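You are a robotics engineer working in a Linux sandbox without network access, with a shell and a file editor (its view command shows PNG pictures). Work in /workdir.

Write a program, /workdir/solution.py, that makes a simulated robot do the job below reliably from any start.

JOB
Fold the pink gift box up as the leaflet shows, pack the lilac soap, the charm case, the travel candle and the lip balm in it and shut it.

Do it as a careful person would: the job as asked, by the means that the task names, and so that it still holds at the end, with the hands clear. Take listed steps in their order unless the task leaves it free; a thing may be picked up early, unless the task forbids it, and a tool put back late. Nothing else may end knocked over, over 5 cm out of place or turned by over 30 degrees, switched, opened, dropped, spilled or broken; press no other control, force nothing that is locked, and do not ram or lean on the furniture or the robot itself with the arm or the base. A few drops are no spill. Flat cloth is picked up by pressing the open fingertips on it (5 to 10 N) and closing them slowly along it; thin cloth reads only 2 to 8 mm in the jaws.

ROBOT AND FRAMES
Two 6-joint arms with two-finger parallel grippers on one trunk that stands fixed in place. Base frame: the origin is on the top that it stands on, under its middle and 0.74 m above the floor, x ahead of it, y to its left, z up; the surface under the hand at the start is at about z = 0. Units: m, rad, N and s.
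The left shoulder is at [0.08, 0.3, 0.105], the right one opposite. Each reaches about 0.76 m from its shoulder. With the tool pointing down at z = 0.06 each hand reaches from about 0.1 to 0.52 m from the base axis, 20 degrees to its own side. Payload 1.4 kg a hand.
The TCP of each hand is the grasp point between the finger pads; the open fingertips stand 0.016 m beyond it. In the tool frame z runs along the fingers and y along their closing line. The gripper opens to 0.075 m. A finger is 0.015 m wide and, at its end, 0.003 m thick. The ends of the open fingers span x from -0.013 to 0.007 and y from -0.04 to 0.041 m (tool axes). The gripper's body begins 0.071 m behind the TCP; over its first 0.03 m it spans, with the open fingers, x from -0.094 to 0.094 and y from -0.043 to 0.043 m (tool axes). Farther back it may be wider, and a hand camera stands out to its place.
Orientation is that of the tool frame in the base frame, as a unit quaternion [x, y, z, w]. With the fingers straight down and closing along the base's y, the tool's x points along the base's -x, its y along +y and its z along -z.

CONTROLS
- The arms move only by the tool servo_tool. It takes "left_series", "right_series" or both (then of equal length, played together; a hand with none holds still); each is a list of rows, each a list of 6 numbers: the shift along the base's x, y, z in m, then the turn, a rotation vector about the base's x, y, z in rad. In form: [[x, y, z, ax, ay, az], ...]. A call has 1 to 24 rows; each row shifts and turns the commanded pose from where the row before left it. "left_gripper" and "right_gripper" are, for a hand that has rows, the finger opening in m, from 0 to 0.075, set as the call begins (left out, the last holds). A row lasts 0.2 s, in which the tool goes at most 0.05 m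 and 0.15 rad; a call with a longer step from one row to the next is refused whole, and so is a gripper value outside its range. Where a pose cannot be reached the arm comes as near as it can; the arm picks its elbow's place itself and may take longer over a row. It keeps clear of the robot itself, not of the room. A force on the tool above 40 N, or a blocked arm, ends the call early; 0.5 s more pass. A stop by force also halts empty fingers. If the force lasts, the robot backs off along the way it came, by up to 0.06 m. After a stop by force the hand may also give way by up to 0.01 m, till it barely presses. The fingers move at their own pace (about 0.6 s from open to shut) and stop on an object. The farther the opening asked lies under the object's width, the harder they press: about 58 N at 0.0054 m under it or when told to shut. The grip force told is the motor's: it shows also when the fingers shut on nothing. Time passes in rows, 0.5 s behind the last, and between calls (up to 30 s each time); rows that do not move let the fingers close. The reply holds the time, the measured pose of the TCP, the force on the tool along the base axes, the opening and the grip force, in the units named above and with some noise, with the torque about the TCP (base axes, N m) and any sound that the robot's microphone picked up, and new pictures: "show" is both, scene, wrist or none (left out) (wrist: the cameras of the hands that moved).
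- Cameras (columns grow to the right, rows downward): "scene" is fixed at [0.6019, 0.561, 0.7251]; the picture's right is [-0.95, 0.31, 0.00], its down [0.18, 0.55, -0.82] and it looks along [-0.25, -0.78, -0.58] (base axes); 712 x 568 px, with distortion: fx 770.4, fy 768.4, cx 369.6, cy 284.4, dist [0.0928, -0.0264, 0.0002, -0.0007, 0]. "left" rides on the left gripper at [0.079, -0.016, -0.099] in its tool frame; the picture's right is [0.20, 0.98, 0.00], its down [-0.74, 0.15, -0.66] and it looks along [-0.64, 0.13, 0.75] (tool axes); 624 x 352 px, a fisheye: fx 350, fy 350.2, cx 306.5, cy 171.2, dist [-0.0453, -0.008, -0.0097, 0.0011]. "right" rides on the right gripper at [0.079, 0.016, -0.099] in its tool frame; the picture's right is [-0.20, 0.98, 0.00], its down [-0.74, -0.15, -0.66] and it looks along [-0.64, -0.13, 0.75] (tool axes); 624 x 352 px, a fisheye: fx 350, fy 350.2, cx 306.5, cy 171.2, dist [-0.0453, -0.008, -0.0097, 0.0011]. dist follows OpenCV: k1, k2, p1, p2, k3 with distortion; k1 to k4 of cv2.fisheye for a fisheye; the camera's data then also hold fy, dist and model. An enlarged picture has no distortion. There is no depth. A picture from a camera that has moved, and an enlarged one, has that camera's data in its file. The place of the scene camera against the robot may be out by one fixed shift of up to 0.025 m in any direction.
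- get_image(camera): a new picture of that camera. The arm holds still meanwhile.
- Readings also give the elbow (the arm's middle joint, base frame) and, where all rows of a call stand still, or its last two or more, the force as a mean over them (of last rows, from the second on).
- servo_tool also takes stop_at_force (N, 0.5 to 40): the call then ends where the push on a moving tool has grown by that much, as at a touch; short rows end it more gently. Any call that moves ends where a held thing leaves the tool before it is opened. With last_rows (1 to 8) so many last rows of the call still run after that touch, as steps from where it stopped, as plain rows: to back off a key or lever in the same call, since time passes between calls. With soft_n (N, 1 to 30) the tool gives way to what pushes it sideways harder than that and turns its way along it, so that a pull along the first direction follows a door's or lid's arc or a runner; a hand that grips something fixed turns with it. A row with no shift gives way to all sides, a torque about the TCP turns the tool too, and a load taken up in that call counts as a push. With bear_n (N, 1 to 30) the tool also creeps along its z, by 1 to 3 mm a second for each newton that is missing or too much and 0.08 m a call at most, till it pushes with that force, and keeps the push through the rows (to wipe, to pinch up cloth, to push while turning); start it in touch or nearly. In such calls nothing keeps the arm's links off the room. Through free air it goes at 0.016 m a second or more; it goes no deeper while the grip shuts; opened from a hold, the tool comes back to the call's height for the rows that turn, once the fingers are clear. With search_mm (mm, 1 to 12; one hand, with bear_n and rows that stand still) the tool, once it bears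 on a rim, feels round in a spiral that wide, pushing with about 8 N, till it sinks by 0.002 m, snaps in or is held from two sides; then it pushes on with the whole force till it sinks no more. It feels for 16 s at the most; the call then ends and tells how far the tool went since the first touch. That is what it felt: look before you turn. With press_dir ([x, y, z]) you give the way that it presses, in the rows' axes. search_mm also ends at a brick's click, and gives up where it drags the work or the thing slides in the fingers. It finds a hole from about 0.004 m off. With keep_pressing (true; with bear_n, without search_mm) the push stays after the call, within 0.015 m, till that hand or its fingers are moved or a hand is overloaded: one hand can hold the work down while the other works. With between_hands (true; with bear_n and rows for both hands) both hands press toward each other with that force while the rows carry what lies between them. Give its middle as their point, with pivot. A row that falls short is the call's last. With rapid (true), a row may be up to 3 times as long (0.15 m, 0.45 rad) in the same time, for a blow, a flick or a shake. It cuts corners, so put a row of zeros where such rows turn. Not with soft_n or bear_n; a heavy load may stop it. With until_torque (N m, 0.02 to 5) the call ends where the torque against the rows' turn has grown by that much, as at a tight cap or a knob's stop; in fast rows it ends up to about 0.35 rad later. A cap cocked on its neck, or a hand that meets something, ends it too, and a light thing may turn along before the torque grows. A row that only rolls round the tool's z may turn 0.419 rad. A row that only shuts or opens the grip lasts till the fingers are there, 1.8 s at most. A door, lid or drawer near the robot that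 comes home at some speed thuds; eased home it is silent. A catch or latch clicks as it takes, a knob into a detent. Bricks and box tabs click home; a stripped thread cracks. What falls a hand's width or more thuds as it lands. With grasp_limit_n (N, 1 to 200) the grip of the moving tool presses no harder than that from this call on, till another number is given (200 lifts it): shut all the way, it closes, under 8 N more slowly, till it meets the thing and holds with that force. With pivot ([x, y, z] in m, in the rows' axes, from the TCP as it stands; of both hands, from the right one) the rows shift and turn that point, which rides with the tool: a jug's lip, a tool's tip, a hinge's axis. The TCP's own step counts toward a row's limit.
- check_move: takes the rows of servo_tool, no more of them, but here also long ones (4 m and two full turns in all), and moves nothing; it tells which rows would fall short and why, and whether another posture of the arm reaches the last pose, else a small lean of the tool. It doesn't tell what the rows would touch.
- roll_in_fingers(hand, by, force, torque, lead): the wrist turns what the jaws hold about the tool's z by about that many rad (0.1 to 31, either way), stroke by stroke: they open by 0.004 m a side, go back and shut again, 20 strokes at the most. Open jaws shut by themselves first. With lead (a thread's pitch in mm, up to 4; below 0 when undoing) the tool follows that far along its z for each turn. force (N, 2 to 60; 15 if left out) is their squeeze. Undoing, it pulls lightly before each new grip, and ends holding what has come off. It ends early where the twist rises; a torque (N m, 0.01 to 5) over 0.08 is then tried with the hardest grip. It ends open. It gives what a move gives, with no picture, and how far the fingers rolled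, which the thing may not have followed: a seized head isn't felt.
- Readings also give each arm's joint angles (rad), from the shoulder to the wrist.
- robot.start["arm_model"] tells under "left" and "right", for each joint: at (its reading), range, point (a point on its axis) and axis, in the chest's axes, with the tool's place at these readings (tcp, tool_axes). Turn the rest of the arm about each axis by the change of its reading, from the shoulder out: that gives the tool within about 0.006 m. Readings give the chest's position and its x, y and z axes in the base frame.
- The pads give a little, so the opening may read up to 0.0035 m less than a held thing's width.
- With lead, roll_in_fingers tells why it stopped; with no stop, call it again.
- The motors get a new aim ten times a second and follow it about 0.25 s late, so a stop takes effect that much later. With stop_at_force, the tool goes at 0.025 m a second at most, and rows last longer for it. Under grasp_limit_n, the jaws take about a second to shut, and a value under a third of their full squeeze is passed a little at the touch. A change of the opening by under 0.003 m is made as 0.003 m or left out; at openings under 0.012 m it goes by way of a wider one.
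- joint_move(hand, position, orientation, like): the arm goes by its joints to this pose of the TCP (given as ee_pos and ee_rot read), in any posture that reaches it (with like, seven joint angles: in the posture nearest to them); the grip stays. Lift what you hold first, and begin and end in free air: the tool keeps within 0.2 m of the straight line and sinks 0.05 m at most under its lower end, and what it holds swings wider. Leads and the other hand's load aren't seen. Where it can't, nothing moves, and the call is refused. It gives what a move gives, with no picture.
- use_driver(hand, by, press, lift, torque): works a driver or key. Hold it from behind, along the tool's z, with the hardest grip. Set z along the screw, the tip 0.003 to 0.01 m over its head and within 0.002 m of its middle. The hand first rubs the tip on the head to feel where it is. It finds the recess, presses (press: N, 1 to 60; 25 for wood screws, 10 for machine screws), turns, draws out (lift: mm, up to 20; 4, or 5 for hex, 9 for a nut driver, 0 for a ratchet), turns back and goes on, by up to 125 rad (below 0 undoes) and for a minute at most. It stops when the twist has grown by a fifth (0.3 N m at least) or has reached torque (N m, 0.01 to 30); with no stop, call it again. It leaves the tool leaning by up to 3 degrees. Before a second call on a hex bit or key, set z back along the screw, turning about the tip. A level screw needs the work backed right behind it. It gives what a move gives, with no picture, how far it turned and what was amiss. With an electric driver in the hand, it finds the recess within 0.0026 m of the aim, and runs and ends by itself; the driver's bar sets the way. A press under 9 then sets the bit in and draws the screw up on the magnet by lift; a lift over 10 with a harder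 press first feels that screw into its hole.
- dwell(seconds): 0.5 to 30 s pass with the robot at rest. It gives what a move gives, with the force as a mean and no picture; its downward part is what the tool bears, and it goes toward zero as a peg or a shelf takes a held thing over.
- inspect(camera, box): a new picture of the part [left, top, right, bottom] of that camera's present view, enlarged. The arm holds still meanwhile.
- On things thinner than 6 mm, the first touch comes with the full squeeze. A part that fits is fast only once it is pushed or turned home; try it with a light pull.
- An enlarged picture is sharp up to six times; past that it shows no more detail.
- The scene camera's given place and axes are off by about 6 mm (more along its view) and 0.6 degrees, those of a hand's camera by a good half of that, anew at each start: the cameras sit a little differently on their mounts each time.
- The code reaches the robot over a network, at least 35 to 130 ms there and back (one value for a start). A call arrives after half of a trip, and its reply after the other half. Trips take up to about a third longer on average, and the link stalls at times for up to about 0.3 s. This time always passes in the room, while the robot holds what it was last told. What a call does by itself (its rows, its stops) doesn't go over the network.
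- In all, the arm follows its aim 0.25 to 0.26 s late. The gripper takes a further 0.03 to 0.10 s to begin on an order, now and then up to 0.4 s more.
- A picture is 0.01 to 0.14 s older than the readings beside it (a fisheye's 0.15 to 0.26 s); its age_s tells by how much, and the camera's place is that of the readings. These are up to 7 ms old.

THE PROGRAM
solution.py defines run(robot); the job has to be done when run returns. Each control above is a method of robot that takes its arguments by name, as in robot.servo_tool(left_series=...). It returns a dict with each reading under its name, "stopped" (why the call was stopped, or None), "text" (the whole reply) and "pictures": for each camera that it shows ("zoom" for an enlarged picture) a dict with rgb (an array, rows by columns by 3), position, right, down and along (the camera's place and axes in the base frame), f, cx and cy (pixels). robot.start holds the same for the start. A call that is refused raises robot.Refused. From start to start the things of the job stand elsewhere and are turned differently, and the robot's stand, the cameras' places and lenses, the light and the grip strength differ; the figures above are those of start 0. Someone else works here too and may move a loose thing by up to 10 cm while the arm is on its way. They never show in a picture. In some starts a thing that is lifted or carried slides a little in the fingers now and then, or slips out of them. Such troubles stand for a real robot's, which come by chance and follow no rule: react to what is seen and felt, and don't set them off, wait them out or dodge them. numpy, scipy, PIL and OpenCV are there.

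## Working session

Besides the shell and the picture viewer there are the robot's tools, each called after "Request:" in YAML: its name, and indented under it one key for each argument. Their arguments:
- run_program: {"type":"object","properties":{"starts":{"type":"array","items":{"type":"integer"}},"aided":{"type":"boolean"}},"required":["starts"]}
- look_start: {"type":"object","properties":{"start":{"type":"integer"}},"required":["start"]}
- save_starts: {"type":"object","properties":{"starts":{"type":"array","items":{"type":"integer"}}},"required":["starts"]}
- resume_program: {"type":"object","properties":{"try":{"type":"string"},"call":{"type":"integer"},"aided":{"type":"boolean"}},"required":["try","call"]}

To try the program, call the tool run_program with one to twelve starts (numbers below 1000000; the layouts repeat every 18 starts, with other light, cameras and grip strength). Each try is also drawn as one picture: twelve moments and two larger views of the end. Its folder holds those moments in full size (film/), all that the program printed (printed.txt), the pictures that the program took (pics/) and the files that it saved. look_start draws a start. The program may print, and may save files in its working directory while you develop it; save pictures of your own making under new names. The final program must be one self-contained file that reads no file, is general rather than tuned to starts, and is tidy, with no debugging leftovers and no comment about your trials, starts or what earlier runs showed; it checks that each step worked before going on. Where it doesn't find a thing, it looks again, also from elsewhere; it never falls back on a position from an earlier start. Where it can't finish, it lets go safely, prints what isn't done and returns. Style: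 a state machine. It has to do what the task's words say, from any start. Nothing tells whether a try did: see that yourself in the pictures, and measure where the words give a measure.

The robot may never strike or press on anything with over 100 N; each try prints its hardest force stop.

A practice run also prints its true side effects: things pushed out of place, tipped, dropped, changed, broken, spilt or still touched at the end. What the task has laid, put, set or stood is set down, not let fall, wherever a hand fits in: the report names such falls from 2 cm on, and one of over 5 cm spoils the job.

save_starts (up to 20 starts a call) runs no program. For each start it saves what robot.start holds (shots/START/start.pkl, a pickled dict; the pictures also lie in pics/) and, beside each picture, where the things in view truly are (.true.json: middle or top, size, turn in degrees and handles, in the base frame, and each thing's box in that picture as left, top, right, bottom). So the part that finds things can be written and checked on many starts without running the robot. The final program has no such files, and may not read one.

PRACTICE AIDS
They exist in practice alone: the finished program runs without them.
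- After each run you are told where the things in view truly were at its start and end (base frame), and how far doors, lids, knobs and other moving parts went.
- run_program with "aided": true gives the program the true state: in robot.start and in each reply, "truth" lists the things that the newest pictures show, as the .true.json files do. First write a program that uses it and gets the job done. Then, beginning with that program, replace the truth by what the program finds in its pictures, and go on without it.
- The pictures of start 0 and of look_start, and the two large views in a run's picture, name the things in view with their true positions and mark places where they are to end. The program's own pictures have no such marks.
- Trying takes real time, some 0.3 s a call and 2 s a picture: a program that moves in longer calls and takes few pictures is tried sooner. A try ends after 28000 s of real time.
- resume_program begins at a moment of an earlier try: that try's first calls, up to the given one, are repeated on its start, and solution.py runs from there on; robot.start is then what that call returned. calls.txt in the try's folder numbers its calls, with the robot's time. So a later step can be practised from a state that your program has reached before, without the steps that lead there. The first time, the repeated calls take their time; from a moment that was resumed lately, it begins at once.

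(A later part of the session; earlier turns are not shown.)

```bash
cd /workdir && cat src/d_track.py src/e_find.py src/f_arms.py
```

```text
# ---------------------------------------------------------------- tracking

def six(shift, angle):
    return np.r_[[shift] * 3, [rad(angle)] * 3]


class Tracker:
    """A Kalman filter over the box's state and the errors of the arms and cameras.

    Each arm has offsets of its joints, of its foot and of its camera's mount. Each picture has
    a small error of its own as well.
    """

    SLOTS = {"left": slice(0, 18), "right": slice(18, 36), "scene": slice(36, 42)}
    PICTURE, PLACE, FOLDS = slice(42, 48), slice(48, 54), slice(54, 68)

    def __init__(self):
        arm = np.r_[rad(vec(0.7, 1, 2, 2, 2, 3)), six(0.002, 0.3), six(0.002, 0.25)]
        self.errors = np.zeros(48)
        self.spread = np.diag(np.r_[arm, arm, six(0.012, 0.5), np.ones(26)] ** 2)
        self.box, self.loose, self.locked = Box(lying(0.25, 0, 0)), set(), {}

    def foot(self, hand):
        return motion(self.errors[self.SLOTS[hand]][6:12], shoulder(hand))

    def tool(self, hand, joints):
        """Where the tool truly is at these joint readings."""
        return self.foot(hand) @ forward(hand, joints + self.errors[self.SLOTS[hand]][:6])[0]

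    def joints(self, hand, tool):
        """The joint readings at which the tool truly has this pose."""
        return inverse(hand, invert(self.foot(hand)) @ tool) - self.errors[self.SLOTS[hand]][:6]

    def correct(self, view):
        """Sets the view's true camera pose; gives the camera's twist for each error."""
        slot, columns = self.SLOTS[view.name], np.zeros((6, 48))
        errors = self.errors[slot]
        if view.name == "scene":
            view.camera = motion(errors, view.given[:3, 3]) @ view.given
            columns[:, slot] = twists(np.eye(3), view.eye)
        else:
            hand, tool = view.name, self.tool(view.name, view.joints)
            mount = invert(forward(hand, view.joints)[0]) @ view.given
            view.camera = tool @ motion(errors[12:], HAND_CAMERA) @ mount
            columns[:, slot] = np.hstack([forward(hand, view.joints + errors[:6])[1],
                                          twists(np.eye(3), shoulder(hand)),
                                          twists(tool[:3, :3], view.eye)])
        columns[:, self.PICTURE] = twists(np.eye(3), view.eye)
        view.camera = motion(self.errors[self.PICTURE], view.eye) @ view.camera
        return columns

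    def forget(self, slot, deviations):
        self.spread[slot, :] = self.spread[:, slot] = 0
        self.spread[slot, slot] = np.diag(np.square(deviations))

    def expect(self, box, loose=()):
        """Starts anew from where the box ought to be; the `loose` creases are in doubt."""
        self.box, self.loose = box.folded(self.locked), self.loose | set(loose)
        self.forget(self.PLACE, vec(0.03, 0.03, 0.0004, 0.004, 0.004, 0.3))
        self.forget(self.FOLDS, rad([
            15 if name in self.loose else 5 if angle > 5 and name not in self.locked else 0.7
            for name, angle in box.angles.items()]))

    def locate(self, views):
        """Looks for the box all over the table."""
        boxes = [self.search(views, self.box.placed(lying(0.25, 0, heading)), 0.42, 45)
                 for heading in (0, 90, 180, 270)]
        self.expect(max(boxes, key=lambda box: sum(view.agreement(view.probes(box, 0.014))
                                                   for view in views)))

    def observe(self, views, span, swing):
        """Finds the box in pictures; gives the best share of its edges that one of them shows."""
        seen = self.search(views, self.box, span, swing)
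        for name in [name for name in CREASES if name in self.loose]:
            seen = self.sweep(views, seen, name)
        self.box, self.loose = seen.placed(self.box.place), set()
        if norm(difference(self.box.place, seen.place) * six(1, 8)) > 0.06:
            self.expect(seen)
        return max([self.fit(view, self.search([view], self.box.placed(seen.place), 0.035, 8))
                    for view in views])

    @staticmethod
    def search(views, box, span, swing):
        """The box, slid by up to `span` and turned by up to `swing` to where it agrees best."""
        for gap, angle in ((0.018, 8), (0.009, 3), (0.004, 1.5)):
            shifts = np.arange(-np.ceil(span / gap), np.ceil(span / gap) + 1) * gap
            shifts = np.stack(np.meshgrid(shifts, shifts, 0), -1).reshape(-1, 3)
            probes = [view.probes(box, gap)[:, ::round(gap / 0.0045)] for view in views]
            best = []
            for k in np.arange(-np.ceil(swing / angle), np.ceil(swing / angle) + 1):
                turned = motion(np.r_[ORIGIN, rad(k * angle) * Z], box.corners().mean(0))
                scores = sum(view.agreement(apply(turned, pairs) + shifts[:, None, None])
                             for view, pairs in zip(views, probes))
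                scores = scores - 20 * norm(shifts, axis=1) - 0.01 * abs(k) * angle
                best.append((scores.max(), pose(shifts[scores.argmax()]) @ turned))
            box = box.placed(max(best, key=lambda b: b[0])[1] @ box.place)
            span, swing = 1.3 * gap, 1.3 * angle
        return box

    @staticmethod
    def sweep(views, box, name):
        """The box with one crease at the angle at which it agrees best."""
        def score(trial):
            return (sum(view.agreement(view.probes(trial, 0.003))
                        + len(view.match_rim(trial, 3)[0]) for view in views)
                    - 0.15 * abs(trial.angles[name] - box.angles[name]))

        return max([box] + [box.folded({name: angle}) for angle in range(0, 101, 5)], key=score)

    def shift_state(self, box, errors, change):
        self.errors = errors + change[:48]
        self.box = Box(motion(change[self.PLACE], box.centre) @ box.place,
                       zip(CREASES, list(box.angles.values()) + deg(change[self.FOLDS])))

    def fit(self, view, seen):
        """Fits the box's edges to a picture, from where it was seen; gives the share found."""
        self.forget(self.PICTURE, six(0.0012, 0.25))
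        box, errors, change = self.box, self.errors, np.zeros(68)
        self.box, change[self.PLACE] = seen, difference(box.place, seen.place)
        prior = weight = invert(self.spread)
        for reach in (18, 12, 8, 5, 4, 3):
            columns = self.correct(view)
            match = view.match_rim(self.box, reach)
            if len(match[0]) < 25:
                self.box, self.errors = box, errors
                self.correct(view)
                return 0.0
            miss, slope = view.rim_error(self.box, match)
            points, axes = np.moveaxis([self.box.hinge(name) for name in CREASES], 1, 0)
            creases = np.hstack([np.cross(points, axes), axes]).T
            rows = np.hstack([-slope @ columns, slope @ twists(np.eye(3), self.box.centre),
                              slope @ creases * RIM_HANGS[match[0]]])
            miss = miss - rows @ change
            for _ in range(5):
                trust = 1 / (1 + ((miss + rows @ change) * 4 / reach) ** 2) / (reach / 3) ** 2
                weight = prior + rows.T @ (rows * trust[:, None])
                change = np.linalg.solve(weight, -rows.T @ (trust * miss))
            self.shift_state(box, errors, change)
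        self.correct(view)
        self.errors[self.PICTURE] = 0
        self.spread = invert(weight)
        return len(match[0]) / len(match[4])


# ---------------------------------------------------------------- gifts and table

COMPASS = np.array([about(Z, 15 * k)[:2, 0] for k in range(24)])
CELL = 0.005
CELLS = np.moveaxis(np.mgrid[-0.1:0.7:CELL, -0.85:0.85:CELL, 0:1][..., 0], 0, -1)


def lilac(view):
    return (view.blue > 0.13) & (view.red > 0.05) & (view.pink < 0.14) & (view.light > 30)


def teal(view):
    return (view.red < -0.33) & (view.light > 20)


def gold(view):
    return (view.red > 0.02) & (view.blue < -0.2 - view.red) & (view.light > 25)


def tin(view):
    return gold(view) | ((view.red > -0.025) & (view.red < 0.16) & (view.blue < 0.1)
                         & (view.light > 0.9 * view.table_light))


class Gift:
    """A gift's shape and colour. Its frame lies on its underside, y across the gripped width.

    Its outline repeats every `period` degrees, and `gilt` tells whether it shows any gold.
    """

    def __init__(self, size, corner, period, colour, gilt=False):
        self.length, self.width, self.height = size
        self.period, self.colour, self.gilt = period, colour, gilt
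        ring = COMPASS * corner + np.sign(COMPASS + 1e-6) * (vec(*size[:2]) / 2 - corner)
        self.rings = np.array([[(x, y, z) for x, y in ring] for z in (self.height - 0.001, 0.002)])

    def fit(self, view, blob, level):
        """The misfit and the place at which the gift matches a blob best; its sides may be dark."""
        extent = (blob @ COMPASS.T).max(0)
        spot = view.ground(extent @ COMPASS / 12, level + self.height)

        def trial(heading):
            place = pose((*spot[:2], level), about(Z, heading))
            top, foot = (view.project(apply(place, self.rings)) @ COMPASS.T).max(1)
            shift = np.zeros(2)
            for _ in range(8):
                rest = extent - COMPASS @ shift
                rest = rest - np.clip(rest, top, np.maximum(top, foot))
                shift += rest @ COMPASS / 12
            return (rest.std() + 0.5 * abs(rest.mean())) / top.mean(), place, shift

        misfit, place, shift = min(map(trial, range(0, self.period, 3)), key=lambda t: t[0])
        return misfit, pose(view.ground(view.project(spot) + shift, spot[2]) - spot) @ place

    def sightings(self, view, level=0.0, crowded=False):
        """Misfit and place for each blob in a picture with the gift's colour, size and shape.

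        Unless the place is `crowded`, much of what surrounds a blob has to be table or card.
        """
        mask = cv2.morphologyEx(cv2.medianBlur(self.colour(view).astype(np.uint8), 3),
                                cv2.MORPH_CLOSE, np.ones((5, 5)))
        if self.colour is tin:
            mask[lilac(view)] = 0
        found, golden, ground = [], gold(view), view.table | (view.pink > 0.17)
        for blob in cv2.findContours(mask, cv2.RETR_EXTERNAL, cv2.CHAIN_APPROX_SIMPLE)[0]:
            hull = cv2.convexHull(blob)
            if cv2.contourArea(hull) < 100 or not view.inside(hull).all():
                continue
            area = cv2.fillConvexPoly(np.zeros_like(mask), hull, 1) > 0
            fringe = (cv2.polylines(np.zeros_like(mask), [hull], True, 1, 13) > 0) & ~area
            if ((golden[area].mean() > 0.04) == self.gilt and mask[area].mean() > 0.4
                    and ground[fringe].mean() > (0.1 if crowded else 0.45)):
                misfit, place = self.fit(view, hull[:, 0], level)
                if misfit < 0.13 and norm(place[:2, 3] - (0.25, 0)) < 0.85:
                    found.append((misfit, place))
        return found


GIFTS = {
    "lilac soap": Gift((0.072, 0.048, 0.026), 0.005, 180, lilac),
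    "charm case": Gift((0.042, 0.042, 0.030), 0.003, 90, teal),
    "travel candle": Gift((0.044, 0.044, 0.028), 0.022, 1, tin, gilt=True),
    "lip balm": Gift((0.036, 0.036, 0.024), 0.018, 1, tin),
}


def bare_table(views):
    """Which of the cells a hand's camera has seen as bare table top."""
    bare = np.zeros(CELLS.shape[:2], bool)
    for view in views:
        bare |= ((view.read(view.table.astype(np.float32), view.project(CELLS)) > 0.5)
                 & (norm(CELLS - view.eye, axis=2) < 1.6 * view.eye[2]))
    return cv2.medianBlur(bare.astype(np.uint8), 5)


def front_edge(views):
    """The x at which the table ends between the arms."""
    ends = (bare_table(views) * CELLS[..., 0]).max(0)
    return np.percentile(ends[np.abs(CELLS[0, :, 1]) < 0.2], 60)


def free_spots(views):
    """Points with bare table all round them."""
    width = cv2.distanceTransform(np.pad(bare_table(views), 1), cv2.DIST_L2, 5)[1:-1, 1:-1] * CELL
    return CELLS[::5, ::5][width[::5, ::5] > 0.06]


# ---------------------------------------------------------------- arm motion

HAND_HULL = np.array([(0, -0.04, TIP), (0, 0.04, TIP), (-0.095, -0.05, -0.055),
                      (-0.095, 0.05, -0.055), (0.01, -0.06, -0.06), (0.01, 0.06, -0.06),
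                      (0.1, 0, -0.08)])
FULL_SQUEEZE = 200


class Arms:
    """Moves the arms along paths of joint readings, made from true poses."""

    def __init__(self, robot, tracker):
        self.robot, self.tracker = robot, tracker
        self.reply = robot.dwell(seconds=0.5)
        self.aim = {hand: self.joints(hand) for hand in HANDS}
        self.squeeze = dict.fromkeys(HANDS, FULL_SQUEEZE)
        self.clicks, self.bounds = 0, (-1, 1)

    def joints(self, hand):
        axes = Rotation.from_quat(self.reply[hand + "_ee_rot"]).as_matrix()
        return inverse(hand, pose(self.reply[hand + "_ee_pos"], axes))

    def tool(self, hand):
        return self.tracker.tool(hand, self.joints(hand))

    def width(self, hand):
        return self.reply[hand + "_grip_width"]

    def ease(self, hand, *tools):
        """How freely the arm takes the worst of these poses; below 0, it cannot."""
        postures = [self.tracker.joints(hand, tool) for tool in tools]
        least = min(slack(q) for q in postures)
        return least if least < 0 else min(least, *(8 * room(hand, q, self.bounds) for q in postures))

    def nearest(self, hand, tool):
        """Joint aims for a pose; where the wrist is at its end, the tool leans to get there."""
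        ideal = self.tracker.joints(hand, tool)
        q = bounded(ideal)
        for _ in range(2 * np.any(q[3:] != ideal[3:])):
            spins = forward(hand, q)[1][:, :3]
            slope = spins[:3] + np.cross(spins[3:].T, tool[:3, 3]).T
            miss = (tool - self.tracker.tool(hand, q))[:3, 3]
            q[:3] += np.linalg.solve(slope.T @ slope + 0.003 * np.eye(3), slope.T @ miss)
        return bounded(q)

    def passing(self, hand, tool):
        """Joint aims for a pose on the way, moved aside if the mast or the own arm is too near."""
        def spare(tool):
            return room(hand, self.nearest(hand, tool))

        for _ in range(5):
            if spare(tool) < 0.025:
                tool = max((pose(0.012 * way) @ tool for way in (ORIGIN, X, Y, -Y, Z)), key=spare)
        return self.nearest(hand, tool)

    def solve(self, hand, tool, force=ORIGIN, torque=ORIGIN):
        """Joint aims for a pose, set beyond it so that the soft joints push with a force."""
        if slack(self.tracker.joints(hand, tool)) < -0.12:
            raise Trouble(f"the {hand} hand cannot reach its goal")
        q = self.nearest(hand, tool)
        wrench = np.r_[force, np.cross(apply(tool, TIP * Z), force) + torque]
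        return q + wrench @ forward(hand, q)[1] / JOINT_STIFFNESS

    def play(self, paths, grips=None, pace=0.03, rest=0, may_slip=False, squeeze=FULL_SQUEEZE):
        """Runs paths of joint aims, the hands in step, at `pace` metres a row at most.

        With `may_slip`, the move goes on to its end when card leaves the jaws.
        """
        rows = {hand: [] for hand in paths}
        for i in range(max(len(path) for path in paths.values())):
            legs = {hand: (self.aim[hand], bounded(path[min(i, len(path) - 1)]))
                    for hand, path in paths.items()}
            amount = max(self.rows_needed(hand, *leg, pace) for hand, leg in legs.items())
            for hand, (start, end) in legs.items():
                rows[hand] += self.steps(hand, start, end, amount).tolist()
                self.aim[hand] = end
        orders = {hand + "_gripper": float(width) for hand, width in (grips or {}).items()}
        if any(self.squeeze[hand] != squeeze for hand in grips or ()):
            orders["grasp_limit_n"] = squeeze
            self.squeeze.update(dict.fromkeys(paths, squeeze))
        rows = {hand + "_series": part + [[0.0] * 6] * rest for hand, part in rows.items()}
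        for i in range(0, max(len(part) for part in rows.values()), 24):
            self.reply = self.robot.servo_tool(
                **{key: part[i:i + 24] for key, part in rows.items()}, **orders)
            self.clicks += (self.reply.get("heard") or "").count("click")
            orders = {}
            if self.reply["stopped"] or "out of reach" in self.reply["text"]:
                ends = {hand: [q] for hand, q in self.aim.items()}
                self.aim = {hand: self.joints(hand) for hand in HANDS}
                reason = self.reply["stopped"] or "an arm fell short of its path"
                if may_slip and "left the tool" in reason:
                    return self.play(ends, grips, pace, rest, may_slip, squeeze)
                raise Trouble(reason)

    @staticmethod
    def steps(hand, start, end, amount):
        tools = [forward(hand, start + share * (end - start))[0] for share in (0, *shares(amount))]
        return np.array([difference(a, b) for a, b in zip(tools, tools[1:])])

    def rows_needed(self, hand, start, end, pace):
        steps = self.steps(hand, start, end, np.abs(end - start).sum() / 0.15)
        return len(steps) * max(norm(steps[:, :3], axis=1).max() / pace,
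                                norm(steps[:, 3:], axis=1).max() / 0.147)

    def line(self, hand, tool):
        """Joint aims along the straight way from where the tool is to a pose."""
        start = self.tool(hand)
        step = difference(start, tool)
        return [self.solve(hand, blend(start, tool, share))
                for share in shares(max(norm(step[:3]) / 0.055, norm(step[3:]) / 0.28))]

    def move(self, hand, tool, grip=None, pace=0.02, rest=0):
        self.play({hand: self.line(hand, tool)}, None if grip is None else {hand: grip}, pace, rest)

    def grip(self, grips):
        self.play({hand: [self.aim[hand]] for hand in grips}, grips)

    def settle(self, goals):
        """Makes up for the joints' friction, so that the tools come to rest at their goals."""
        for _ in range(2):
            if all(norm(difference(self.tool(hand), tool)[:3]) < 0.002
                   for hand, tool in goals.items()):
                return
            self.play({hand: [self.aim[hand] + np.clip(self.solve(hand, tool) - self.joints(hand),
                                                       -0.03, 0.03)]
                       for hand, tool in goals.items()})

    def lower(self, hand, tool):
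        """Lowers the tool over a pose until it rests on something; gives its height over it."""
        start, lag = (self.tool(hand) - tool)[2, 3], 0
        for share, force in ((0.65, 0), (0.2, 0), (0, 5)):
            self.play({hand: [self.solve(hand, pose(share * start * Z) @ tool, -force * Z) + lag]},
                      pace=0.015)
            height = (self.tool(hand) - tool)[2, 3]
            lag = np.clip(self.aim[hand] - self.joints(hand), -0.01, 0.01)
            if height > share * start + 0.012:
                break
        self.play({hand: [self.joints(hand)]})
        return height

    def route(self, hand, end, height):
        """Joint aims up, across and down to a posture, the hand keeping above a height."""
        start, path = self.joints(hand), []
        for share in (0, *shares(np.abs(end - start).max() / 0.42)):
            tool = self.tracker.tool(hand, start + share * (end - start))
            lack = max(0.0, height - apply(tool, HAND_HULL)[:, 2].min())
            if 0 < share < 1:
                path.append(self.passing(hand, pose(lack * Z) @ tool))
            elif lack:
                path.append(self.nearest(hand, pose(lack * Z) @ tool))
        return path + [end]

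    def travel(self, goals, grips=None, height=0.08, rest=0):
        self.play({hand: self.route(hand, self.solve(hand, tool), height)
                   for hand, tool in goals.items()}, grips, 0.048, rest)
```

```bash
cd /workdir && cat src/g_bench.py src/gg_gifts.py src/z_dev.py src/y_truth.py
```

```text
# ---------------------------------------------------------------- handling the box

HIGH_UP = vec(0, -0.35, 1.55, 1.45, -0.7, -1.57)
LOOKOUT = vec(-0.2, -0.03, 1.85, 1.15, -1.03, -1.7)
STAND_BY = vec(-0.05, 0.1, 1.65, 1.2, 0, 0)


def mirrored(hand, posture):
    return posture * vec(HANDS[hand], 1, 1, 1, HANDS[hand], HANDS[hand])


def edge_grip(name, radius, camera_side, offset, lean):
    """A grip across a flap's free edge: the flap, and the tool's pose on the flat blank."""
    panel = PANELS[name]
    return name, pose(panel.hinge + radius * panel.outward + offset * camera_side,
                      tool_axes(-panel.outward, camera_side, lean))


def front_grip(camera_side):
    """A grip from above on the locked front wall."""
    return "base", fingertip(vec(0.0634, 0, 0.016), tool_axes(-Z, camera_side, 15))


def on(box, grip):
    return box.frames[grip[0]] @ grip[1]


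def near(a, b, distance, angle):
    step = difference(a, b)
    return norm(step[:3]) < distance and norm(step[3:]) < rad(angle)


class Bench:
    """Looking at the box, holding it down, gripping its flaps and moving them."""

    def __init__(self, robot):
        self.robot, self.tracker = robot, Tracker()
        self.arms = Arms(robot, self.tracker)
        self.grips, self.balance, self.rested, self.views = {}, {}, {}, []

    @property
    def box(self):
        return self.tracker.box

    def picture(self, camera):
        joints = self.arms.joints(camera) if camera in HANDS else None
        view = View(camera, self.robot.get_image(camera=camera)["pictures"][camera], joints,
                    self.balance.get(camera))
        self.balance[camera] = view.balance
        self.tracker.correct(view)
        return view

    def glance(self, *hands, span=0.02, swing=6):
        """Fits the box to pictures from where the hands are; gives the pictures."""
        views = [self.picture(hand) for hand in hands]
        if self.tracker.observe(views, span, swing) < 0.25 and len(views) > 1:
            self.tracker.locate(views + [self.picture("scene")])
            if self.tracker.observe(views, span, swing) < 0.25:
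                raise Trouble("the box is not to be seen")
        return views

    def look(self):
        """Looks at the box from above with both hands' cameras."""
        self.pose_arms(HANDS, LOOKOUT)
        self.views = self.glance(*HANDS, span=0.12, swing=40)
        self.rested = self.box.angles

    def clearance(self):
        return max(0.06, self.box.corners()[:, 2].max() + 0.025)

    def pose_arms(self, hands, posture):
        """Takes arms to a posture; one that reaches over to the other side goes first."""
        over = [hand for hand in hands if HANDS[hand] * self.arms.tool(hand)[1, 3] < 0.04]
        for group in (over, [hand for hand in hands if hand not in over]):
            paths = {hand: self.arms.route(hand, mirrored(hand, posture), self.clearance())
                     for hand in group if norm(self.arms.aim[hand] - mirrored(hand, posture)) > 0}
            if paths:
                self.arms.play(paths, dict.fromkeys(paths, OPEN), 0.048, rest=1)

    def make_way(self, hand):
        """Takes the other hand, if it is idle, out of this one's way."""
        if OTHER[hand] not in self.grips:
            self.pose_arms([OTHER[hand]], STAND_BY)

    def rise(self, *hands, height=0.05):
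        """Takes the load off the hands and lifts them straight up."""
        tools = {hand: self.arms.tool(hand) for hand in hands}
        self.arms.play({hand: [self.arms.nearest(hand, pose(share * height * Z) @ tool)
                               for share in (0, 0.5, 1)] for hand, tool in tools.items()})

    def drag(self, spots, place, force=6.0):
        """Slides the blank to a place under shut fingers that press on it."""
        def pressing(hand, point):
            along = about(X, -12 * HANDS[hand]) @ -Z
            camera_side = about(Z, (165 if len(spots) > 1 else 105) * HANDS[hand]) @ X
            return fingertip(point, tool_axes(along, camera_side, 10))

        stages, paths = self.box.stages(self.box.placed(place)), {}
        for hand, spot in spots.items():
            points = [apply(box.place @ invert(self.box.place), spot) for box in stages]
            paths[hand] = [self.arms.solve(hand, pressing(hand, spot))] + [
                self.arms.solve(hand, pressing(hand, end),
                                force * (0.55 * (end - start) / (norm(end - start) + 1e-3) - Z))
                for start, end in zip([spot, spot] + points, [spot] + points)]
        self.arms.travel({hand: pressing(hand, spot + 0.02 * Z) for hand, spot in spots.items()},
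                         dict.fromkeys(spots, 0), self.clearance())
        self.tracker.expect(stages[-1])
        self.arms.play(paths, pace=0.018)
        self.rise(*spots, height=0.03)

    def slide_on(self, grips, shape, run_in=0.04, sink=0.0):
        """Slides open jaws over the edges of low flaps, as they lie in `shape`."""
        tools = {hand: pose(-sink * Z) @ on(shape, grip) for hand, grip in grips.items()}
        ready = {hand: pose(run_in * shape.place[:3, :3] @ PANELS[grips[hand][0]].outward) @ tool
                 for hand, tool in tools.items()}
        self.arms.travel(ready, dict.fromkeys(grips, 0.044), self.clearance())
        self.arms.settle(ready)
        self.arms.play({hand: self.arms.line(hand, tool) for hand, tool in tools.items()},
                       pace=0.02)

    def take(self, hand, grip, opening=0.04, shape=None):
        """Grips a raised flap, coming along the fingers; the jaws turn it as it is in `shape`."""
        shape = shape or self.box
        tool = pose(on(self.box, grip)[:3, 3], on(shape, grip)[:3, :3])
        self.make_way(hand)
        self.arms.travel({hand: tool @ pose(-0.045 * Z)}, {hand: opening}, self.clearance())
        self.arms.settle({hand: tool @ pose(-0.045 * Z)})
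        self.arms.move(hand, tool)
        self.clamp({hand: grip}, shape)

    def clamp(self, grips, shape):
        """Shuts the jaws on flaps, and checks that there is card between them."""
        self.grips.update(grips)
        self.arms.play({hand: [self.arms.solve(hand, on(shape, grip))]
                        for hand, grip in grips.items()}, dict.fromkeys(grips, 0), rest=2)
        self.check_grips()
        self.tracker.expect(shape)

    def check_grips(self):
        for hand, (name, _) in self.grips.items():
            if not 0.001 < self.arms.width(hand) < 0.014:
                raise Trouble(f"the {hand} hand does not hold the {name} panel")

    def guide(self, *goals, **loads):
        """Takes the box through these states by the flaps that the hands hold.

        A hand's load is a panel and a force along that panel's normal.
        """
        stages = [box for start, goal in zip((self.box, *goals), goals)
                  for box in start.stages(goal)]
        paths = {}
        for hand, grip in self.grips.items():
            name, force = loads.get(hand, ("base", 0))
            paths[hand] = [self.arms.solve(hand, on(box, grip), force * box.frames[name][:3, 2])
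                           for box in stages]
        self.arms.play(paths)
        self.tracker.expect(goals[-1])
        self.check_grips()

    def release(self, hand, opening=0.04):
        """Takes the load off the jaws, opens them and draws them off the flap."""
        self.grips.pop(hand, None)
        self.arms.play({hand: [self.arms.joints(hand)]}, may_slip=True)
        self.arms.grip({hand: opening})
        tool = self.arms.tool(hand)
        self.arms.play({hand: [self.arms.nearest(hand, tool @ pose(-way * Z))
                               for way in (0.02, 0.04)]})

    def shift_box(self, place, grips):
        """Moves the box as far toward a place as the best of these wall grips allows."""
        stages = [self.box] + self.box.stages(self.box.placed(place))

        def merit(choice):
            hand, grip = choice
            hover = self.arms.ease(hand, on(self.box, grip) @ pose(-0.06 * Z))
            ease = np.minimum.accumulate([min(hover, self.arms.ease(hand, on(box, grip)))
                                          for box in stages])
            return np.sum(ease > 0.12), np.sum(np.maximum(ease, 0))

        hand, grip = max(((hand, grip) for hand in HANDS for grip in grips), key=merit)
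        count = merit((hand, grip))[0]
        if count < 2:
            raise Trouble("no hand can move the box")
        self.take(hand, grip, 0.024)
        self.guide(self.box.raised(0.002), stages[count - 1].raised(0.002), stages[count - 1])
        self.arms.settle({hand: on(self.box, grip)})
        self.release(hand, 0.024)
        self.look()


# ---------------------------------------------------------------- handling the gifts

SEARCH = [HIGH_UP, vec(-0.3, -0.3, 1.9, 1.45, -0.6, -1.8), vec(-0.3, 0.1, 1.3, 1.5, -0.7, -1.57)]
WORK_WIDTH = 0.45
GRIP_HEIGHT = 0.007
HEADROOM = 0.022
BOX_LEAN = (0, 12, 26, 40)
ANY_LEAN = (-25, -12, *BOX_LEAN)


def grasp(place, lean):
    """The tool pose that grips a gift standing at a place."""
    return place @ fingertip(vec(-0.0001 * lean, 0, GRIP_HEIGHT), tool_axes(-Z, X, lean))


def above(tool):
    return pose(0.055 * Z) @ tool


def viewpoint(place, lean):
    """The tool pose over a place from which the hand's camera sees all of a gift there."""
    return pose((0.015 + 0.001 * lean) * place[:3, 0]) @ above(grasp(place, lean))


def turned(place, period):
    """The places that look the same when a thing's outline repeats every `period` degrees."""
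    return [place @ pose(ORIGIN, about(Z, a)) for a in range(0, 360, max(period, 30))]


class Packer(Bench):
    """Finding the gifts and carrying them."""

    def __init__(self, robot):
        super().__init__(robot)
        self.gifts, self.spots, self.edge, self.load = {}, [], None, None
        self.attempt, self.misses = [], []

    def scan(self, posture):
        """Pictures from high up, the arms swinging outward for as long as the table goes on."""
        views = []
        for hand, s in HANDS.items():
            self.pose_arms(HANDS, HIGH_UP)
            for swing, y in ((0, 0), (0.65, 0.33), (1.3, 0.5), (1.85, 0.7)):
                beyond = bare_table([view for view in views if view.name == hand])
                if swing and not beyond[:, s * CELLS[0, :, 1] > y].any():
                    break
                self.pose_arms([hand], posture + vec(swing, 0, 0, 0, 0, 0))
                views += self.glance(hand, span=0.05)
        self.pose_arms(HANDS, HIGH_UP)
        return views

    def seek(self, names):
        """Looks for these gifts from one posture after another until they are found."""
        for posture in SEARCH:
            missing = [name for name in names if name not in self.gifts]
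            if missing:
                self.note_gifts(self.scan(posture) + [self.picture("scene")], missing)
        for name in names:
            if name not in self.gifts:
                raise Trouble(f"the {name} is not to be seen")

    def note_gifts(self, views, names, in_box=False):
        """Takes the most trustworthy sighting of each gift; one on another gift is its label."""
        for view in views:
            self.tracker.correct(view)
        for name in names:
            others = [place[:3, 3] for other, place in self.gifts.items() if other != name]
            found = [(misfit + 0.12 * norm(place[:2, 3] - view.eye[:2]), place) for view in views
                     for misfit, place in GIFTS[name].sightings(view, CARD * in_box, in_box)
                     if all(norm(place[:3, 3] - other) > 0.025 for other in others)
                     and (not in_box or self.by_box(place))]
            if found:
                self.gifts[name] = min(found, key=lambda f: f[0])[1]

    def by_box(self, place):
        return norm(place[:3, 3] - self.box.centre) < 0.1

    def easiest(self, hand, places, lean, limits=repeat(1)):
        """The ease of the easiest grasp at these places, each with its limit, and its place."""
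        def ease(place, limit):
            tool = grasp(place, lean)
            return (min(limit, self.arms.ease(hand, tool, above(tool), viewpoint(place, lean)))
                    * 0.4 ** sum(near(tool, miss, 0.02, 10) for miss in self.misses))

        return max(((ease(place, limit), place) for place, limit in zip(places, limits)),
                   key=lambda option: option[0])

    def finger_room(self, name, place):
        """How far other things are from the two sides by which a gift is gripped."""
        half = GIFTS[name].width / 2
        sides = apply(place, np.array([(x, y, 0) for x in (-0.012, 0) for y in (-half, half)]))
        things = self.obstacles(name)
        return norm((things[things[:, 2] > 0.012] - sides[:, None])[..., :2], axis=2).min(initial=1)

    def plan(self, name, targets, leans):
        """The easiest way to take a gift to one of the targets: ease, hand, lean, from, to."""
        sources, plans = turned(self.gifts[name], GIFTS[name].period), []
        limits = [0.02 + 5 * self.finger_room(name, place) for place in sources]
        for hand in HANDS:
            for lean in leans:
                first, source = self.easiest(hand, sources, lean, limits)
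                second, target = self.easiest(hand, targets, lean)
                merit = min(first, second, 0.25 - 0.001 * abs(lean - 12)) + 0.01 * first
                plans.append((merit, hand, lean, source, target))
        return max(plans, key=lambda plan: plan[0])

    @staticmethod
    def sight(view, name, place, tolerance):
        """Where a picture shows a gift that ought to be near a place, or None."""
        sightings = GIFTS[name].sightings(view, place[2, 3], crowded=True)
        found = [seen for _, seen in sorted(sightings, key=lambda sighting: sighting[0])
                 if norm(seen[:3, 3] - place[:3, 3]) < tolerance]
        if not found:
            return None
        spin = bearing(found[0][:, 0]) - bearing(place[:, 0])
        period = GIFTS[name].period
        return found[0] @ pose(ORIGIN, about(Z, -period * round(spin / period)))

    def hover(self, name, targets, leans):
        """Brings a hand over a gift, looking again until the gift is right under it."""
        for _ in range(4):
            merit, hand, lean, source, target = self.plan(name, targets, leans)
            if merit < 0:
                raise Trouble(f"the {name} is out of reach")
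            self.attempt = [grasp(source, lean)]
            self.make_way(hand)
            self.arms.travel({hand: viewpoint(source, lean)}, {hand: OPEN}, self.clearance(), 1)
            view = self.picture(hand)
            seen = self.sight(view, name, source, 0.13)
            if seen is None:
                break
            self.gifts[name] = seen
            if near(seen, source, 0.022, 15):
                return view, lean, seen, target
        del self.gifts[name]
        raise Trouble(f"the {name} is not where it was seen")

    def pick(self, view, name, lean, source):
        """Feels for the ground beside a gift, which tells how far off it was seen, and grips it."""
        hand, gift, tool = view.name, GIFTS[name], grasp(source, lean)
        play = np.clip(self.finger_room(name, source) - 0.002, 0.01, 0.024)
        self.arms.move(hand, pose(0.045 * Z) @ tool, gift.width + play)
        level = self.arms.lower(hand, pose(-GRIP_HEIGHT * Z) @ tool)
        if level > 0.016:
            raise Trouble(f"the fingers do not get down beside the {name}")
        ray = apply(source, 0.7 * gift.height * Z) - view.eye
        source = pose(level * ray / ray[2]) @ source
        self.arms.move(hand, grasp(source, lean))
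        self.arms.settle({hand: grasp(source, lean)})
        self.arms.grip({hand: 0})
        self.load = name, hand, lean, source
        del self.gifts[name]
        self.check_load()

    def carry(self, name, targets, leans):
        """Picks a gift up, sets it down at one of the targets, and sees that it is there."""
        view, lean, source, target = self.hover(name, targets, leans)
        hand = view.name
        self.pick(view, name, lean, source)
        self.ferry(target)
        self.check_load()
        if self.arms.lower(hand, grasp(target, lean)) > HEADROOM:
            raise Trouble(f"something lies where the {name} is to go")
        self.unload()
        self.arms.move(hand, viewpoint(target, lean), OPEN, rest=2)
        seen = self.sight(self.picture(hand), name, target, 0.03)
        if seen is None:
            raise Trouble(f"the {name} is not where it was put")
        self.gifts[name] = seen

    def check_load(self):
        name, hand, *_ = self.load
        if abs(self.arms.width(hand) - GIFTS[name].width) > 0.007:
            raise Trouble(f"the {name} is not held square")

    def obstacles(self, name):
        """Points on the edges of the box and on the tops of all other gifts."""
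        rings = [apply(place, GIFTS[other].rings[0])
                 for other, place in self.gifts.items() if other != name]
        return np.vstack([self.box.rim()[0]] + [part for ring in rings
                                                for part in np.linspace(ring, np.roll(ring, 1, 0), 6)])

    def ferry(self, target):
        """Takes the load to over a target: level, over the table, and low where nothing stands."""
        name, hand, lean, source = self.load
        first, last = self.arms.joints(hand), self.arms.solve(hand, grasp(target, lean))
        path, obstacles = [], self.obstacles(name)
        for share in (0, *shares(1.1 * self.arms.rows_needed(hand, first, last, 0.03))):
            tool = self.tracker.tool(hand, first + share * (last - first))
            place = tool @ invert(grasp(np.eye(4), lean))
            x = min(place[0, 3], max(self.edge - 0.04, blend(source, target, share)[0, 3]))
            place = pose((x, place[1, 3], 0), about(Z, bearing(place[:, 1]) - 90))
            gaps = obstacles - np.vstack([apply(place, GIFTS[name].rings[1]),
                                          apply(grasp(place, lean), HAND_HULL)])[:, None]
            floor = (1 - share) * source[2, 3] - 0.005
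            lift = HEADROOM + gaps[norm(gaps[..., :2], axis=2) < 0.04, 2].max(initial=floor)
            tool = pose(lift * Z) @ grasp(place, lean)
            path.append((self.arms.passing if 0 < share < 1 else self.arms.nearest)(hand, tool))
        self.arms.play({hand: path}, pace=0.045, rest=1)

    def unload(self):
        name, hand, *_ = self.load
        self.load = None
        self.arms.grip({hand: min(OPEN, max(self.arms.width(hand), GIFTS[name].width) + 0.01)})
        self.rise(hand, height=0.055)


import zlib,builtins,pickle,base64,traceback,time
_f=open('out.txt','w')
def say(*a): builtins.print(*a,file=_f,flush=True)
class Spy:
    def __init__(s,r): s.r=r; s.start=r.start; s.Refused=r.Refused; s.n=0; s.log=[]; s.true=None; s.T={}; s.clock=0; s.see(r.start); s.npic=0
    def see(s,r):
        if r.get('truth'):
            s.true=truebox(r['truth'],s.true); s.T.update({t['name']:t for t in r['truth']})
        s.clock=r.get('clock',s.clock)
    def __getattr__(s,name):
        def call(**k):
            r=getattr(s.r,name)(**k); s.n+=1; s.see(r); s.npic+=name in('get_image','inspect')
            s.log.append((s.n,name,k,{'where':[(f.name,f.lineno) for f in traceback.extract_stack() if f.filename==run.__code__.co_filename][:-1],**{a:b for a,b in r.items() if a!='pictures'}}))
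            if name in('servo_tool','dwell'):
                for l in r['text'].split('\n'):
                    if not any(w in l[:22] for w in ('clock','ee_pos','ee_rot','wrist_force','moment','grip_width','grasp_force','joint angles','elbow:','chest','joints allow','mean force','stops so far','stopped in')): say('  >>',s.n,l[-120:])
            return r
        return call
def plain(b): return b and (b.place,b.angles)
def gap(b,t):
    d=difference(t.place,b.place); return '%+.0f %+.0f %+.1f'%(d[0]*1e3,d[1]*1e3,deg(d[5]))+''.join(' %s %.0f/%.0f'%(SHORT[n],b.angles[n],t.angles[n]) for n in CREASES if abs(b.angles[n]-t.angles[n])>9)
class Dev(Job):
    def __init__(s,robot):
        super().__init__(robot); s.looks=[]; s.snaps=[]; s.scene=None; s.pics={}; t=s.tracker; observe=t.observe
        def watched(views,span,swing):
            s.looks.append(dict(n=s.robot.n,pics=[v.number for v in views],span=span,swing=swing,loose=set(t.loose),guess=plain(t.box),true=plain(s.robot.true),errors=t.errors.copy(),spread=t.spread.copy(),state=s.state))
            q=observe(views,span,swing); s.looks[-1].update(q=q,found=plain(t.box))
            if s.robot.true: say('  . look',s.robot.n,''.join(v.name[0] for v in views),'q%.2f'%q,gap(t.box,s.robot.true))
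            return q
        t.observe=watched
    def picture(s,c):
        v=super().picture(c); v.number=s.robot.npic-1; s.pics[v.number]=dict(n=s.robot.n,cam=c,joints=v.joints,balance=v.balance,camera=v.camera,T={n:t for n,t in s.robot.T.items() if n in GIFTS}); return v
    def note(s,tag=''):
        r=s.arms.reply
        say('  ',s.robot.n,tag,boxstr(s.robot.true),'| w %.1f %.1f'%(r['left_grip_width']*1e3,r['right_grip_width']*1e3),'F',*[np.round(r[h+'_wrist_force']).astype(int).tolist() for h in HANDS])
    def zoom(s,half=0.16,P=(0,0,0.02)):
        s.scene=s.scene or s.picture('scene'); P=apply((s.robot.true or s.box).place,vec(*P)); c=s.scene.project(P); w=half*s.scene.lens['f']/norm(P-s.scene.eye)
        b=[int(x) for x in (max(0,c[0]-w),max(0,c[1]-w*.8),min(712,c[0]+w),min(568,c[1]+w*.8))]
        if b[2]-b[0]>30 and b[3]-b[1]>30: s.robot.inspect(camera='scene',box=b)
    def gifterr(s,n):
        t=s.robot.T.get(n); return n[:5]+(' none' if n not in s.gifts else ' ?' if not t else ' %s'%np.round((s.gifts[n][:2,3]-t['centre'][:2])*1e3).astype(int).tolist())
    def note_gifts(s,views,names,in_box=False):
        super().note_gifts(views,names,in_box); say('  . gifts',*map(s.gifterr,names))
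    def carry(s,name,*a):
        super().carry(name,*a); say('  . put',s.gifterr(name),s.gifts[name][:2,3].round(2),s.robot.true and name in s.robot.T and ((apply(invert(s.robot.true.place),vec(*s.robot.T[name]['centre']))[:2]-SLOTS[name][:2])*1e3).round())
    def pick(s,view,name,lean,source):
        super().pick(view,name,lean,source); say('  . pick',view.name[0],lean,'level %.0f'%(s.load[3][2,3]*1e3))
    def snap(s):
        t=s.tracker
        s.snaps.append((s.robot.n,pickle.dumps({**{k:v for k,v in s.__dict__.items() if k not in('robot','tracker','arms','looks','snaps','scene','pics','trouble','views')},'aim':dict(s.arms.aim),'clicks':s.arms.clicks,'locked':t.locked,'squeeze':dict(s.arms.squeeze),'bounds':s.arms.bounds,'errors':t.errors,'spread':t.spread,'box':plain(s.box),'true':plain(s.robot.true),'T':s.robot.T})))
    def step(s):
        s.snap()
        if s.state==LAST or s.robot.clock>float(OPT.get('until',1e9)): raise KeyboardInterrupt
        say('==',s.state,s.robot.n,'t%.0f'%s.robot.clock,boxstr(s.robot.true)); return super().step()
    def recover(s):
        say('!! TROUBLE',s.trouble,[f.name for f in traceback.extract_tb(s.trouble.__traceback__)][1:]); s.note(); s.zoom()
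        s.troubles=getattr(s,'troubles',0)+1
        if s.troubles>int(OPT.get('troubles',4)): raise KeyboardInterrupt
        return super().recover()
def run(robot):
    spy=Spy(robot); j=Dev(spy)
    if SNAP:
        _,n,b=min(SNAP,key=lambda x:abs(x[0]+0.6-spy.clock)); spy.n+=n; spy.log=[(spy.n,*spy.log[0][1:])]; say('resumed',n,spy.clock)
        d=pickle.loads(zlib.decompress(base64.b64decode(b))); j.arms.bounds=d.pop('bounds',(-1,1)); j.arms.aim=d.pop('aim'); j.arms.clicks=d.pop('clicks'); j.tracker.locked=d.pop('locked',{**LOCKED,'front':89.3} if j.arms.clicks else {}); j.arms.squeeze=d.pop('squeeze',dict.fromkeys(HANDS,0)); j.tracker.errors=d.pop('errors'); j.tracker.spread=d.pop('spread'); j.tracker.box=Box(*d.pop('box')); t=d.pop('true'); spy.true=t and Box(*t); spy.T=d.pop('T'); j.__dict__.update(d)
        j.state=FIRST or j.state; j.troubles=0
    try: j.work()
    except KeyboardInterrupt: pass
    except Exception: say('!! CRASH',traceback.format_exc(-4)[-900:])
    j.snap(); say('== END',j.state,spy.n,'t%.0f'%spy.clock,boxstr(spy.true))
    try: j.zoom()
    finally: pickle.dump(dict(log=spy.log,looks=j.looks,snaps=j.snaps,pics=j.pics),open('log.pkl','wb'))
np.set_printoptions(precision=4,suppress=True,linewidth=190)
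NAMES={'front wall':'front','wall top':'top','inner wall':'inner','back wall':'back','lid':'lid','lid flap':'tuck'}
for _a,_t in (('right','+'),('left','-')): NAMES.update({_a+' side':'side'+_t,_a+' front ear':'front ear'+_t,_a+' back ear':'back ear'+_t,_a+' lid wing':'wing'+_t})
SHORT={n:(''.join(w[0] for w in n.split())+n[-1] if n[-1] in '+-' else n[:2]) for n in CREASES}
def truebox(things,old=None):
    T={t['name'].replace('pink gift box ',''):t for t in things}
    ang={**(old.angles if old else {}),**{NAMES[n]:x['now'] for n,x in T.items() if n in NAMES}}
    m=Box(np.eye(4),ang); A=[];B=[]
    for n,x in T.items():
        if n in NAMES:
            c=PANELS[NAMES[n]].parent; ok=True
            while c!='base': ok&=c in [NAMES[k] for k in T if k in NAMES]; c=PANELS[c].parent
            if ok:
                p,ax=m.hinge(NAMES[n]); A+=[p+ax*.04,p-ax*.04]; B+=[x['pivot']+vec(*x['axis'])*.04,x['pivot']-vec(*x['axis'])*.04]
    if len(A)<4:
        t=T.get('pink gift box')
        return Box(lying(*t['centre'][:2],t['yaw']-90),ang) if t else old and old.folded(ang)
    A=np.array(A);B=np.array(B); R=Rotation.align_vectors(B-B.mean(0),A-A.mean(0))[0].as_matrix(); c=B.mean(0)-R@A.mean(0)
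    for child,par in (('lid','back'),('lid flap','lid'),('wall top','front')):
        if child in T and par not in [NAMES[k] for k in T if k in NAMES]:
            p=apply(invert(Box(pose(c,R),ang).frames[PANELS[par].parent]),vec(*T[child]['pivot']))-PANELS[par].hinge
            ang[par]=deg(np.arctan2(p[2],p@PANELS[par].outward))
    if R[2,2]>0.99993 and c[2]<0.0028: return Box(lying(c[0],c[1],bearing(R[:,0])),ang)
    return Box(pose(c,R),ang)
def boxstr(b,th=2.5):
    if b is not None and b.angles["tuck"]>10: b=b.folded({n:0 for n in ("front","top","inner","side+","side-","front ear+","front ear-") if 74<b.angles[n]<106})
    if b is None: return 'none'
    R=b.place[:3,:3]; s='(%d,%d,%d) h%.0f'%(*np.round(b.centre*1e3),b.heading)
    if R[2,2]<0.9999: s+=' nose%+.0f roll%+.0f'%(deg(np.arcsin(R[2,0])),deg(np.arcsin(R[2,1])))
    return s+' '+' '.join('%s%s%.0f'%(SHORT[n],'' if n[-1] in '+-' and a>0 else '=',a) for n,a in b.angles.items() if abs(a)>th)
```

```bash
cd /workdir && cat tmp/tk.py && python3 tmp/tk.py 069_start6 069_start10 069_start16 | head -80; cat ed.py
```

```text
exec(open('/workdir/dev.py').read())
# side view of the closing: tk.py RUN[:first call] ...
ims=[]
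for r in sys.argv[1:]:
    r,*k0=r.split(':'); R=Run(r); b=None; seen=False; im=np.full((400,520,3),255,np.uint8); i=0; print(r)
    def px(p): return int(60+p[0]*3500),int(390-p[2]*3500)
    for n,name,k,x in R.L['log']:
        if x.get('truth'): b=truebox(x['truth'],b)
        w=[f for f,_ in x['where']]
        if k0 and n<int(k0[0]): continue
        if 'tuck_in' in w and name=='servo_tool' and 'look' not in w and 'release' not in w and 'rise' not in w:
            if not seen:
                S=pickle.loads([s for m,s in R.L['snaps'] if m<n][-1]); t=Tracker(); t.errors=S['errors']; off=R.true(n-1).place@invert(Box(*S['box']).place)
                cv2.polylines(im,[np.array([px(p) for p in ((0.0682,0,0),(0.0682,0,0.0445),(0.0585,0,0.0445),(0.0585,0,0))])],False,(0,0,0),1); cv2.line(im,px((-0.06,0,0.0432)),px((0.06,0,0.0432)),(150,150,150))
            seen=True; B=Box(np.eye(4),b.angles); a=b.angles
            T=invert(b.place)@off@t.tool('left',inverse('left',pose(x['left_ee_pos'],Rotation.from_quat(x['left_ee_rot']).as_matrix())))
            P=[apply(B.frames['lid'],vec(-0.1093,0,0)),apply(B.frames['lid'],vec(-0.2323,0,0)),apply(B.frames['tuck'],vec(-0.267,0,0))]
            c=[(200,200,200),(200,200,200),(255,0,0),(0,160,0),(0,0,255),(200,0,200),(0,180,220),(0,0,0),(120,120,120)][min(i,8)]
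            if 2<=i<8:
                cv2.polylines(im,[np.array([px(p) for p in P])],False,c,2)
                cv2.polylines(im,[np.array([px(apply(T,vec(*p))) for p in ((0.005,0,-0.01),(0.005,0,0.016),(-0.008,0,0.016),(-0.026,0,-0.004))])],False,c,1)
                tip=apply(invert(B.frames['tuck'])@T,np.array([(0.005,0,TIP),(-0.008,0,TIP)]))
                print('  ',n,'%.0f/%.0f/%.0f'%(a['back'],a['lid'],a['tuck']),'hinge',(P[1][::2]*1e3).round(),'edge',(P[2][::2]*1e3).round(),'tip r',((-0.2323-tip[:,0])*1e3).round(),'n',(tip[:,2]*1e3).round(),'F',(b.place[:3,:3].T@x['left_wrist_force'])[::2].round(),'w %.0f/%.0f'%(a['wing+'],a['wing-']),'y%.0f'%(b.centre[1]*1e3))
            i+=1
        elif seen: break
    cv2.putText(im,r,(5,20),0,0.6,(0,0,0),1); ims.append(im)
sheet(ims,3)
069_start6
   496 87/69/74 hinge [44. 93.] edge [66. 67.] tip r [21. 21.] n [-3. -6.] F [3. 3.] w 87/87 y88
   497 87/66/109 hinge [42. 97.] edge [46. 63.] tip r [20. 18.] n [-3. -5.] F [5. 4.] w 87/87 y88
   498 87/71/114 hinge [46. 89.] edge [44. 54.] tip r [20. 18.] n [-3. -5.] F [4. 3.] w 87/87 y88
   499 88/79/114 hinge [51. 71.] edge [45. 36.] tip r [19. 17.] n [-3. -5.] F [3. 2.] w 87/87 y88
   500 65/41/114 hinge [-50. 157.] edge [-23. 134.] tip r [152. 152.] n [11.  8.] F [ 1. -0.] w 87/87 y103
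   501 65/41/114 hinge [-50. 157.] edge [-24. 135.] tip r [146. 146.] n [37. 35.] F [1. 1.] w 87/87 y104
069_start10
   511 84/72/72 hinge [42. 92.] edge [65. 66.] tip r [21. 20.] n [-2. -4.] F [2. 2.] w 89/90 y84
   512 84/70/106 hinge [40. 95.] edge [46. 61.] tip r [20. 19.] n [-1. -3.] F [5. 3.] w 89/90 y84
   513 84/74/112 hinge [44. 87.] edge [44. 52.] tip r [21. 19.] n [-1. -3.] F [3. 3.] w 89/90 y84
   514 86/82/112 hinge [50. 70.] edge [45. 36.] tip r [20. 18.] n [-2. -4.] F [4. 2.] w 89/90 y83
   515 86/83/91 hinge [51. 67.] edge [57. 33.] tip r [22. 21.] n [-18. -21.] F [ 0. -0.] w 89/90 y84
   516 88/95/85 hinge [55. 36.] edge [56.  1.] tip r [-3. -5.] n [9. 8.] F [1. 7.] w 89/90 y84
069_start16
   573 85/64/84 hinge [ 36. 106.] edge [57. 78.] tip r [36. 35.] n [-2. -5.] F [1. 2.] w 86/86 y92
   574 86/60/108 hinge [ 32. 112.] edge [42. 78.] tip r [35. 34.] n [-2. -5.] F [3. 3.] w 86/86 y92
   575 86/65/111 hinge [ 38. 103.] edge [42. 68.] tip r [35. 34.] n [-2. -5.] F [3. 2.] w 86/86 y92
   576 86/73/110 hinge [46. 86.] edge [46. 52.] tip r [36. 34.] n [-3. -5.] F [2. 2.] w 86/86 y92
   577 63/37/110 hinge [-63. 159.] edge [-33. 141.] tip r [160. 161.] n [30. 27.] F [-1. -0.] w 87/86 y107
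   578 63/37/110 hinge [-64. 159.] edge [-34. 141.] tip r [154. 154.] n [58. 56.] F [1. 0.] w 87/86 y107
def edit(f,*pairs):
    p='/workdir/src/'+f; s=open(p).read()
    for a,b in zip(pairs[::2],pairs[1::2]):
        if isinstance(a,tuple): i=s.index(a[0]); j=s.index(a[1],i) if a[1] else len(s); s=s[:i]+b+s[j:]
        else: assert s.count(a)==1,(f,a,s.count(a)); s=s.replace(a,b)
    open(p,'w').write(s)
```

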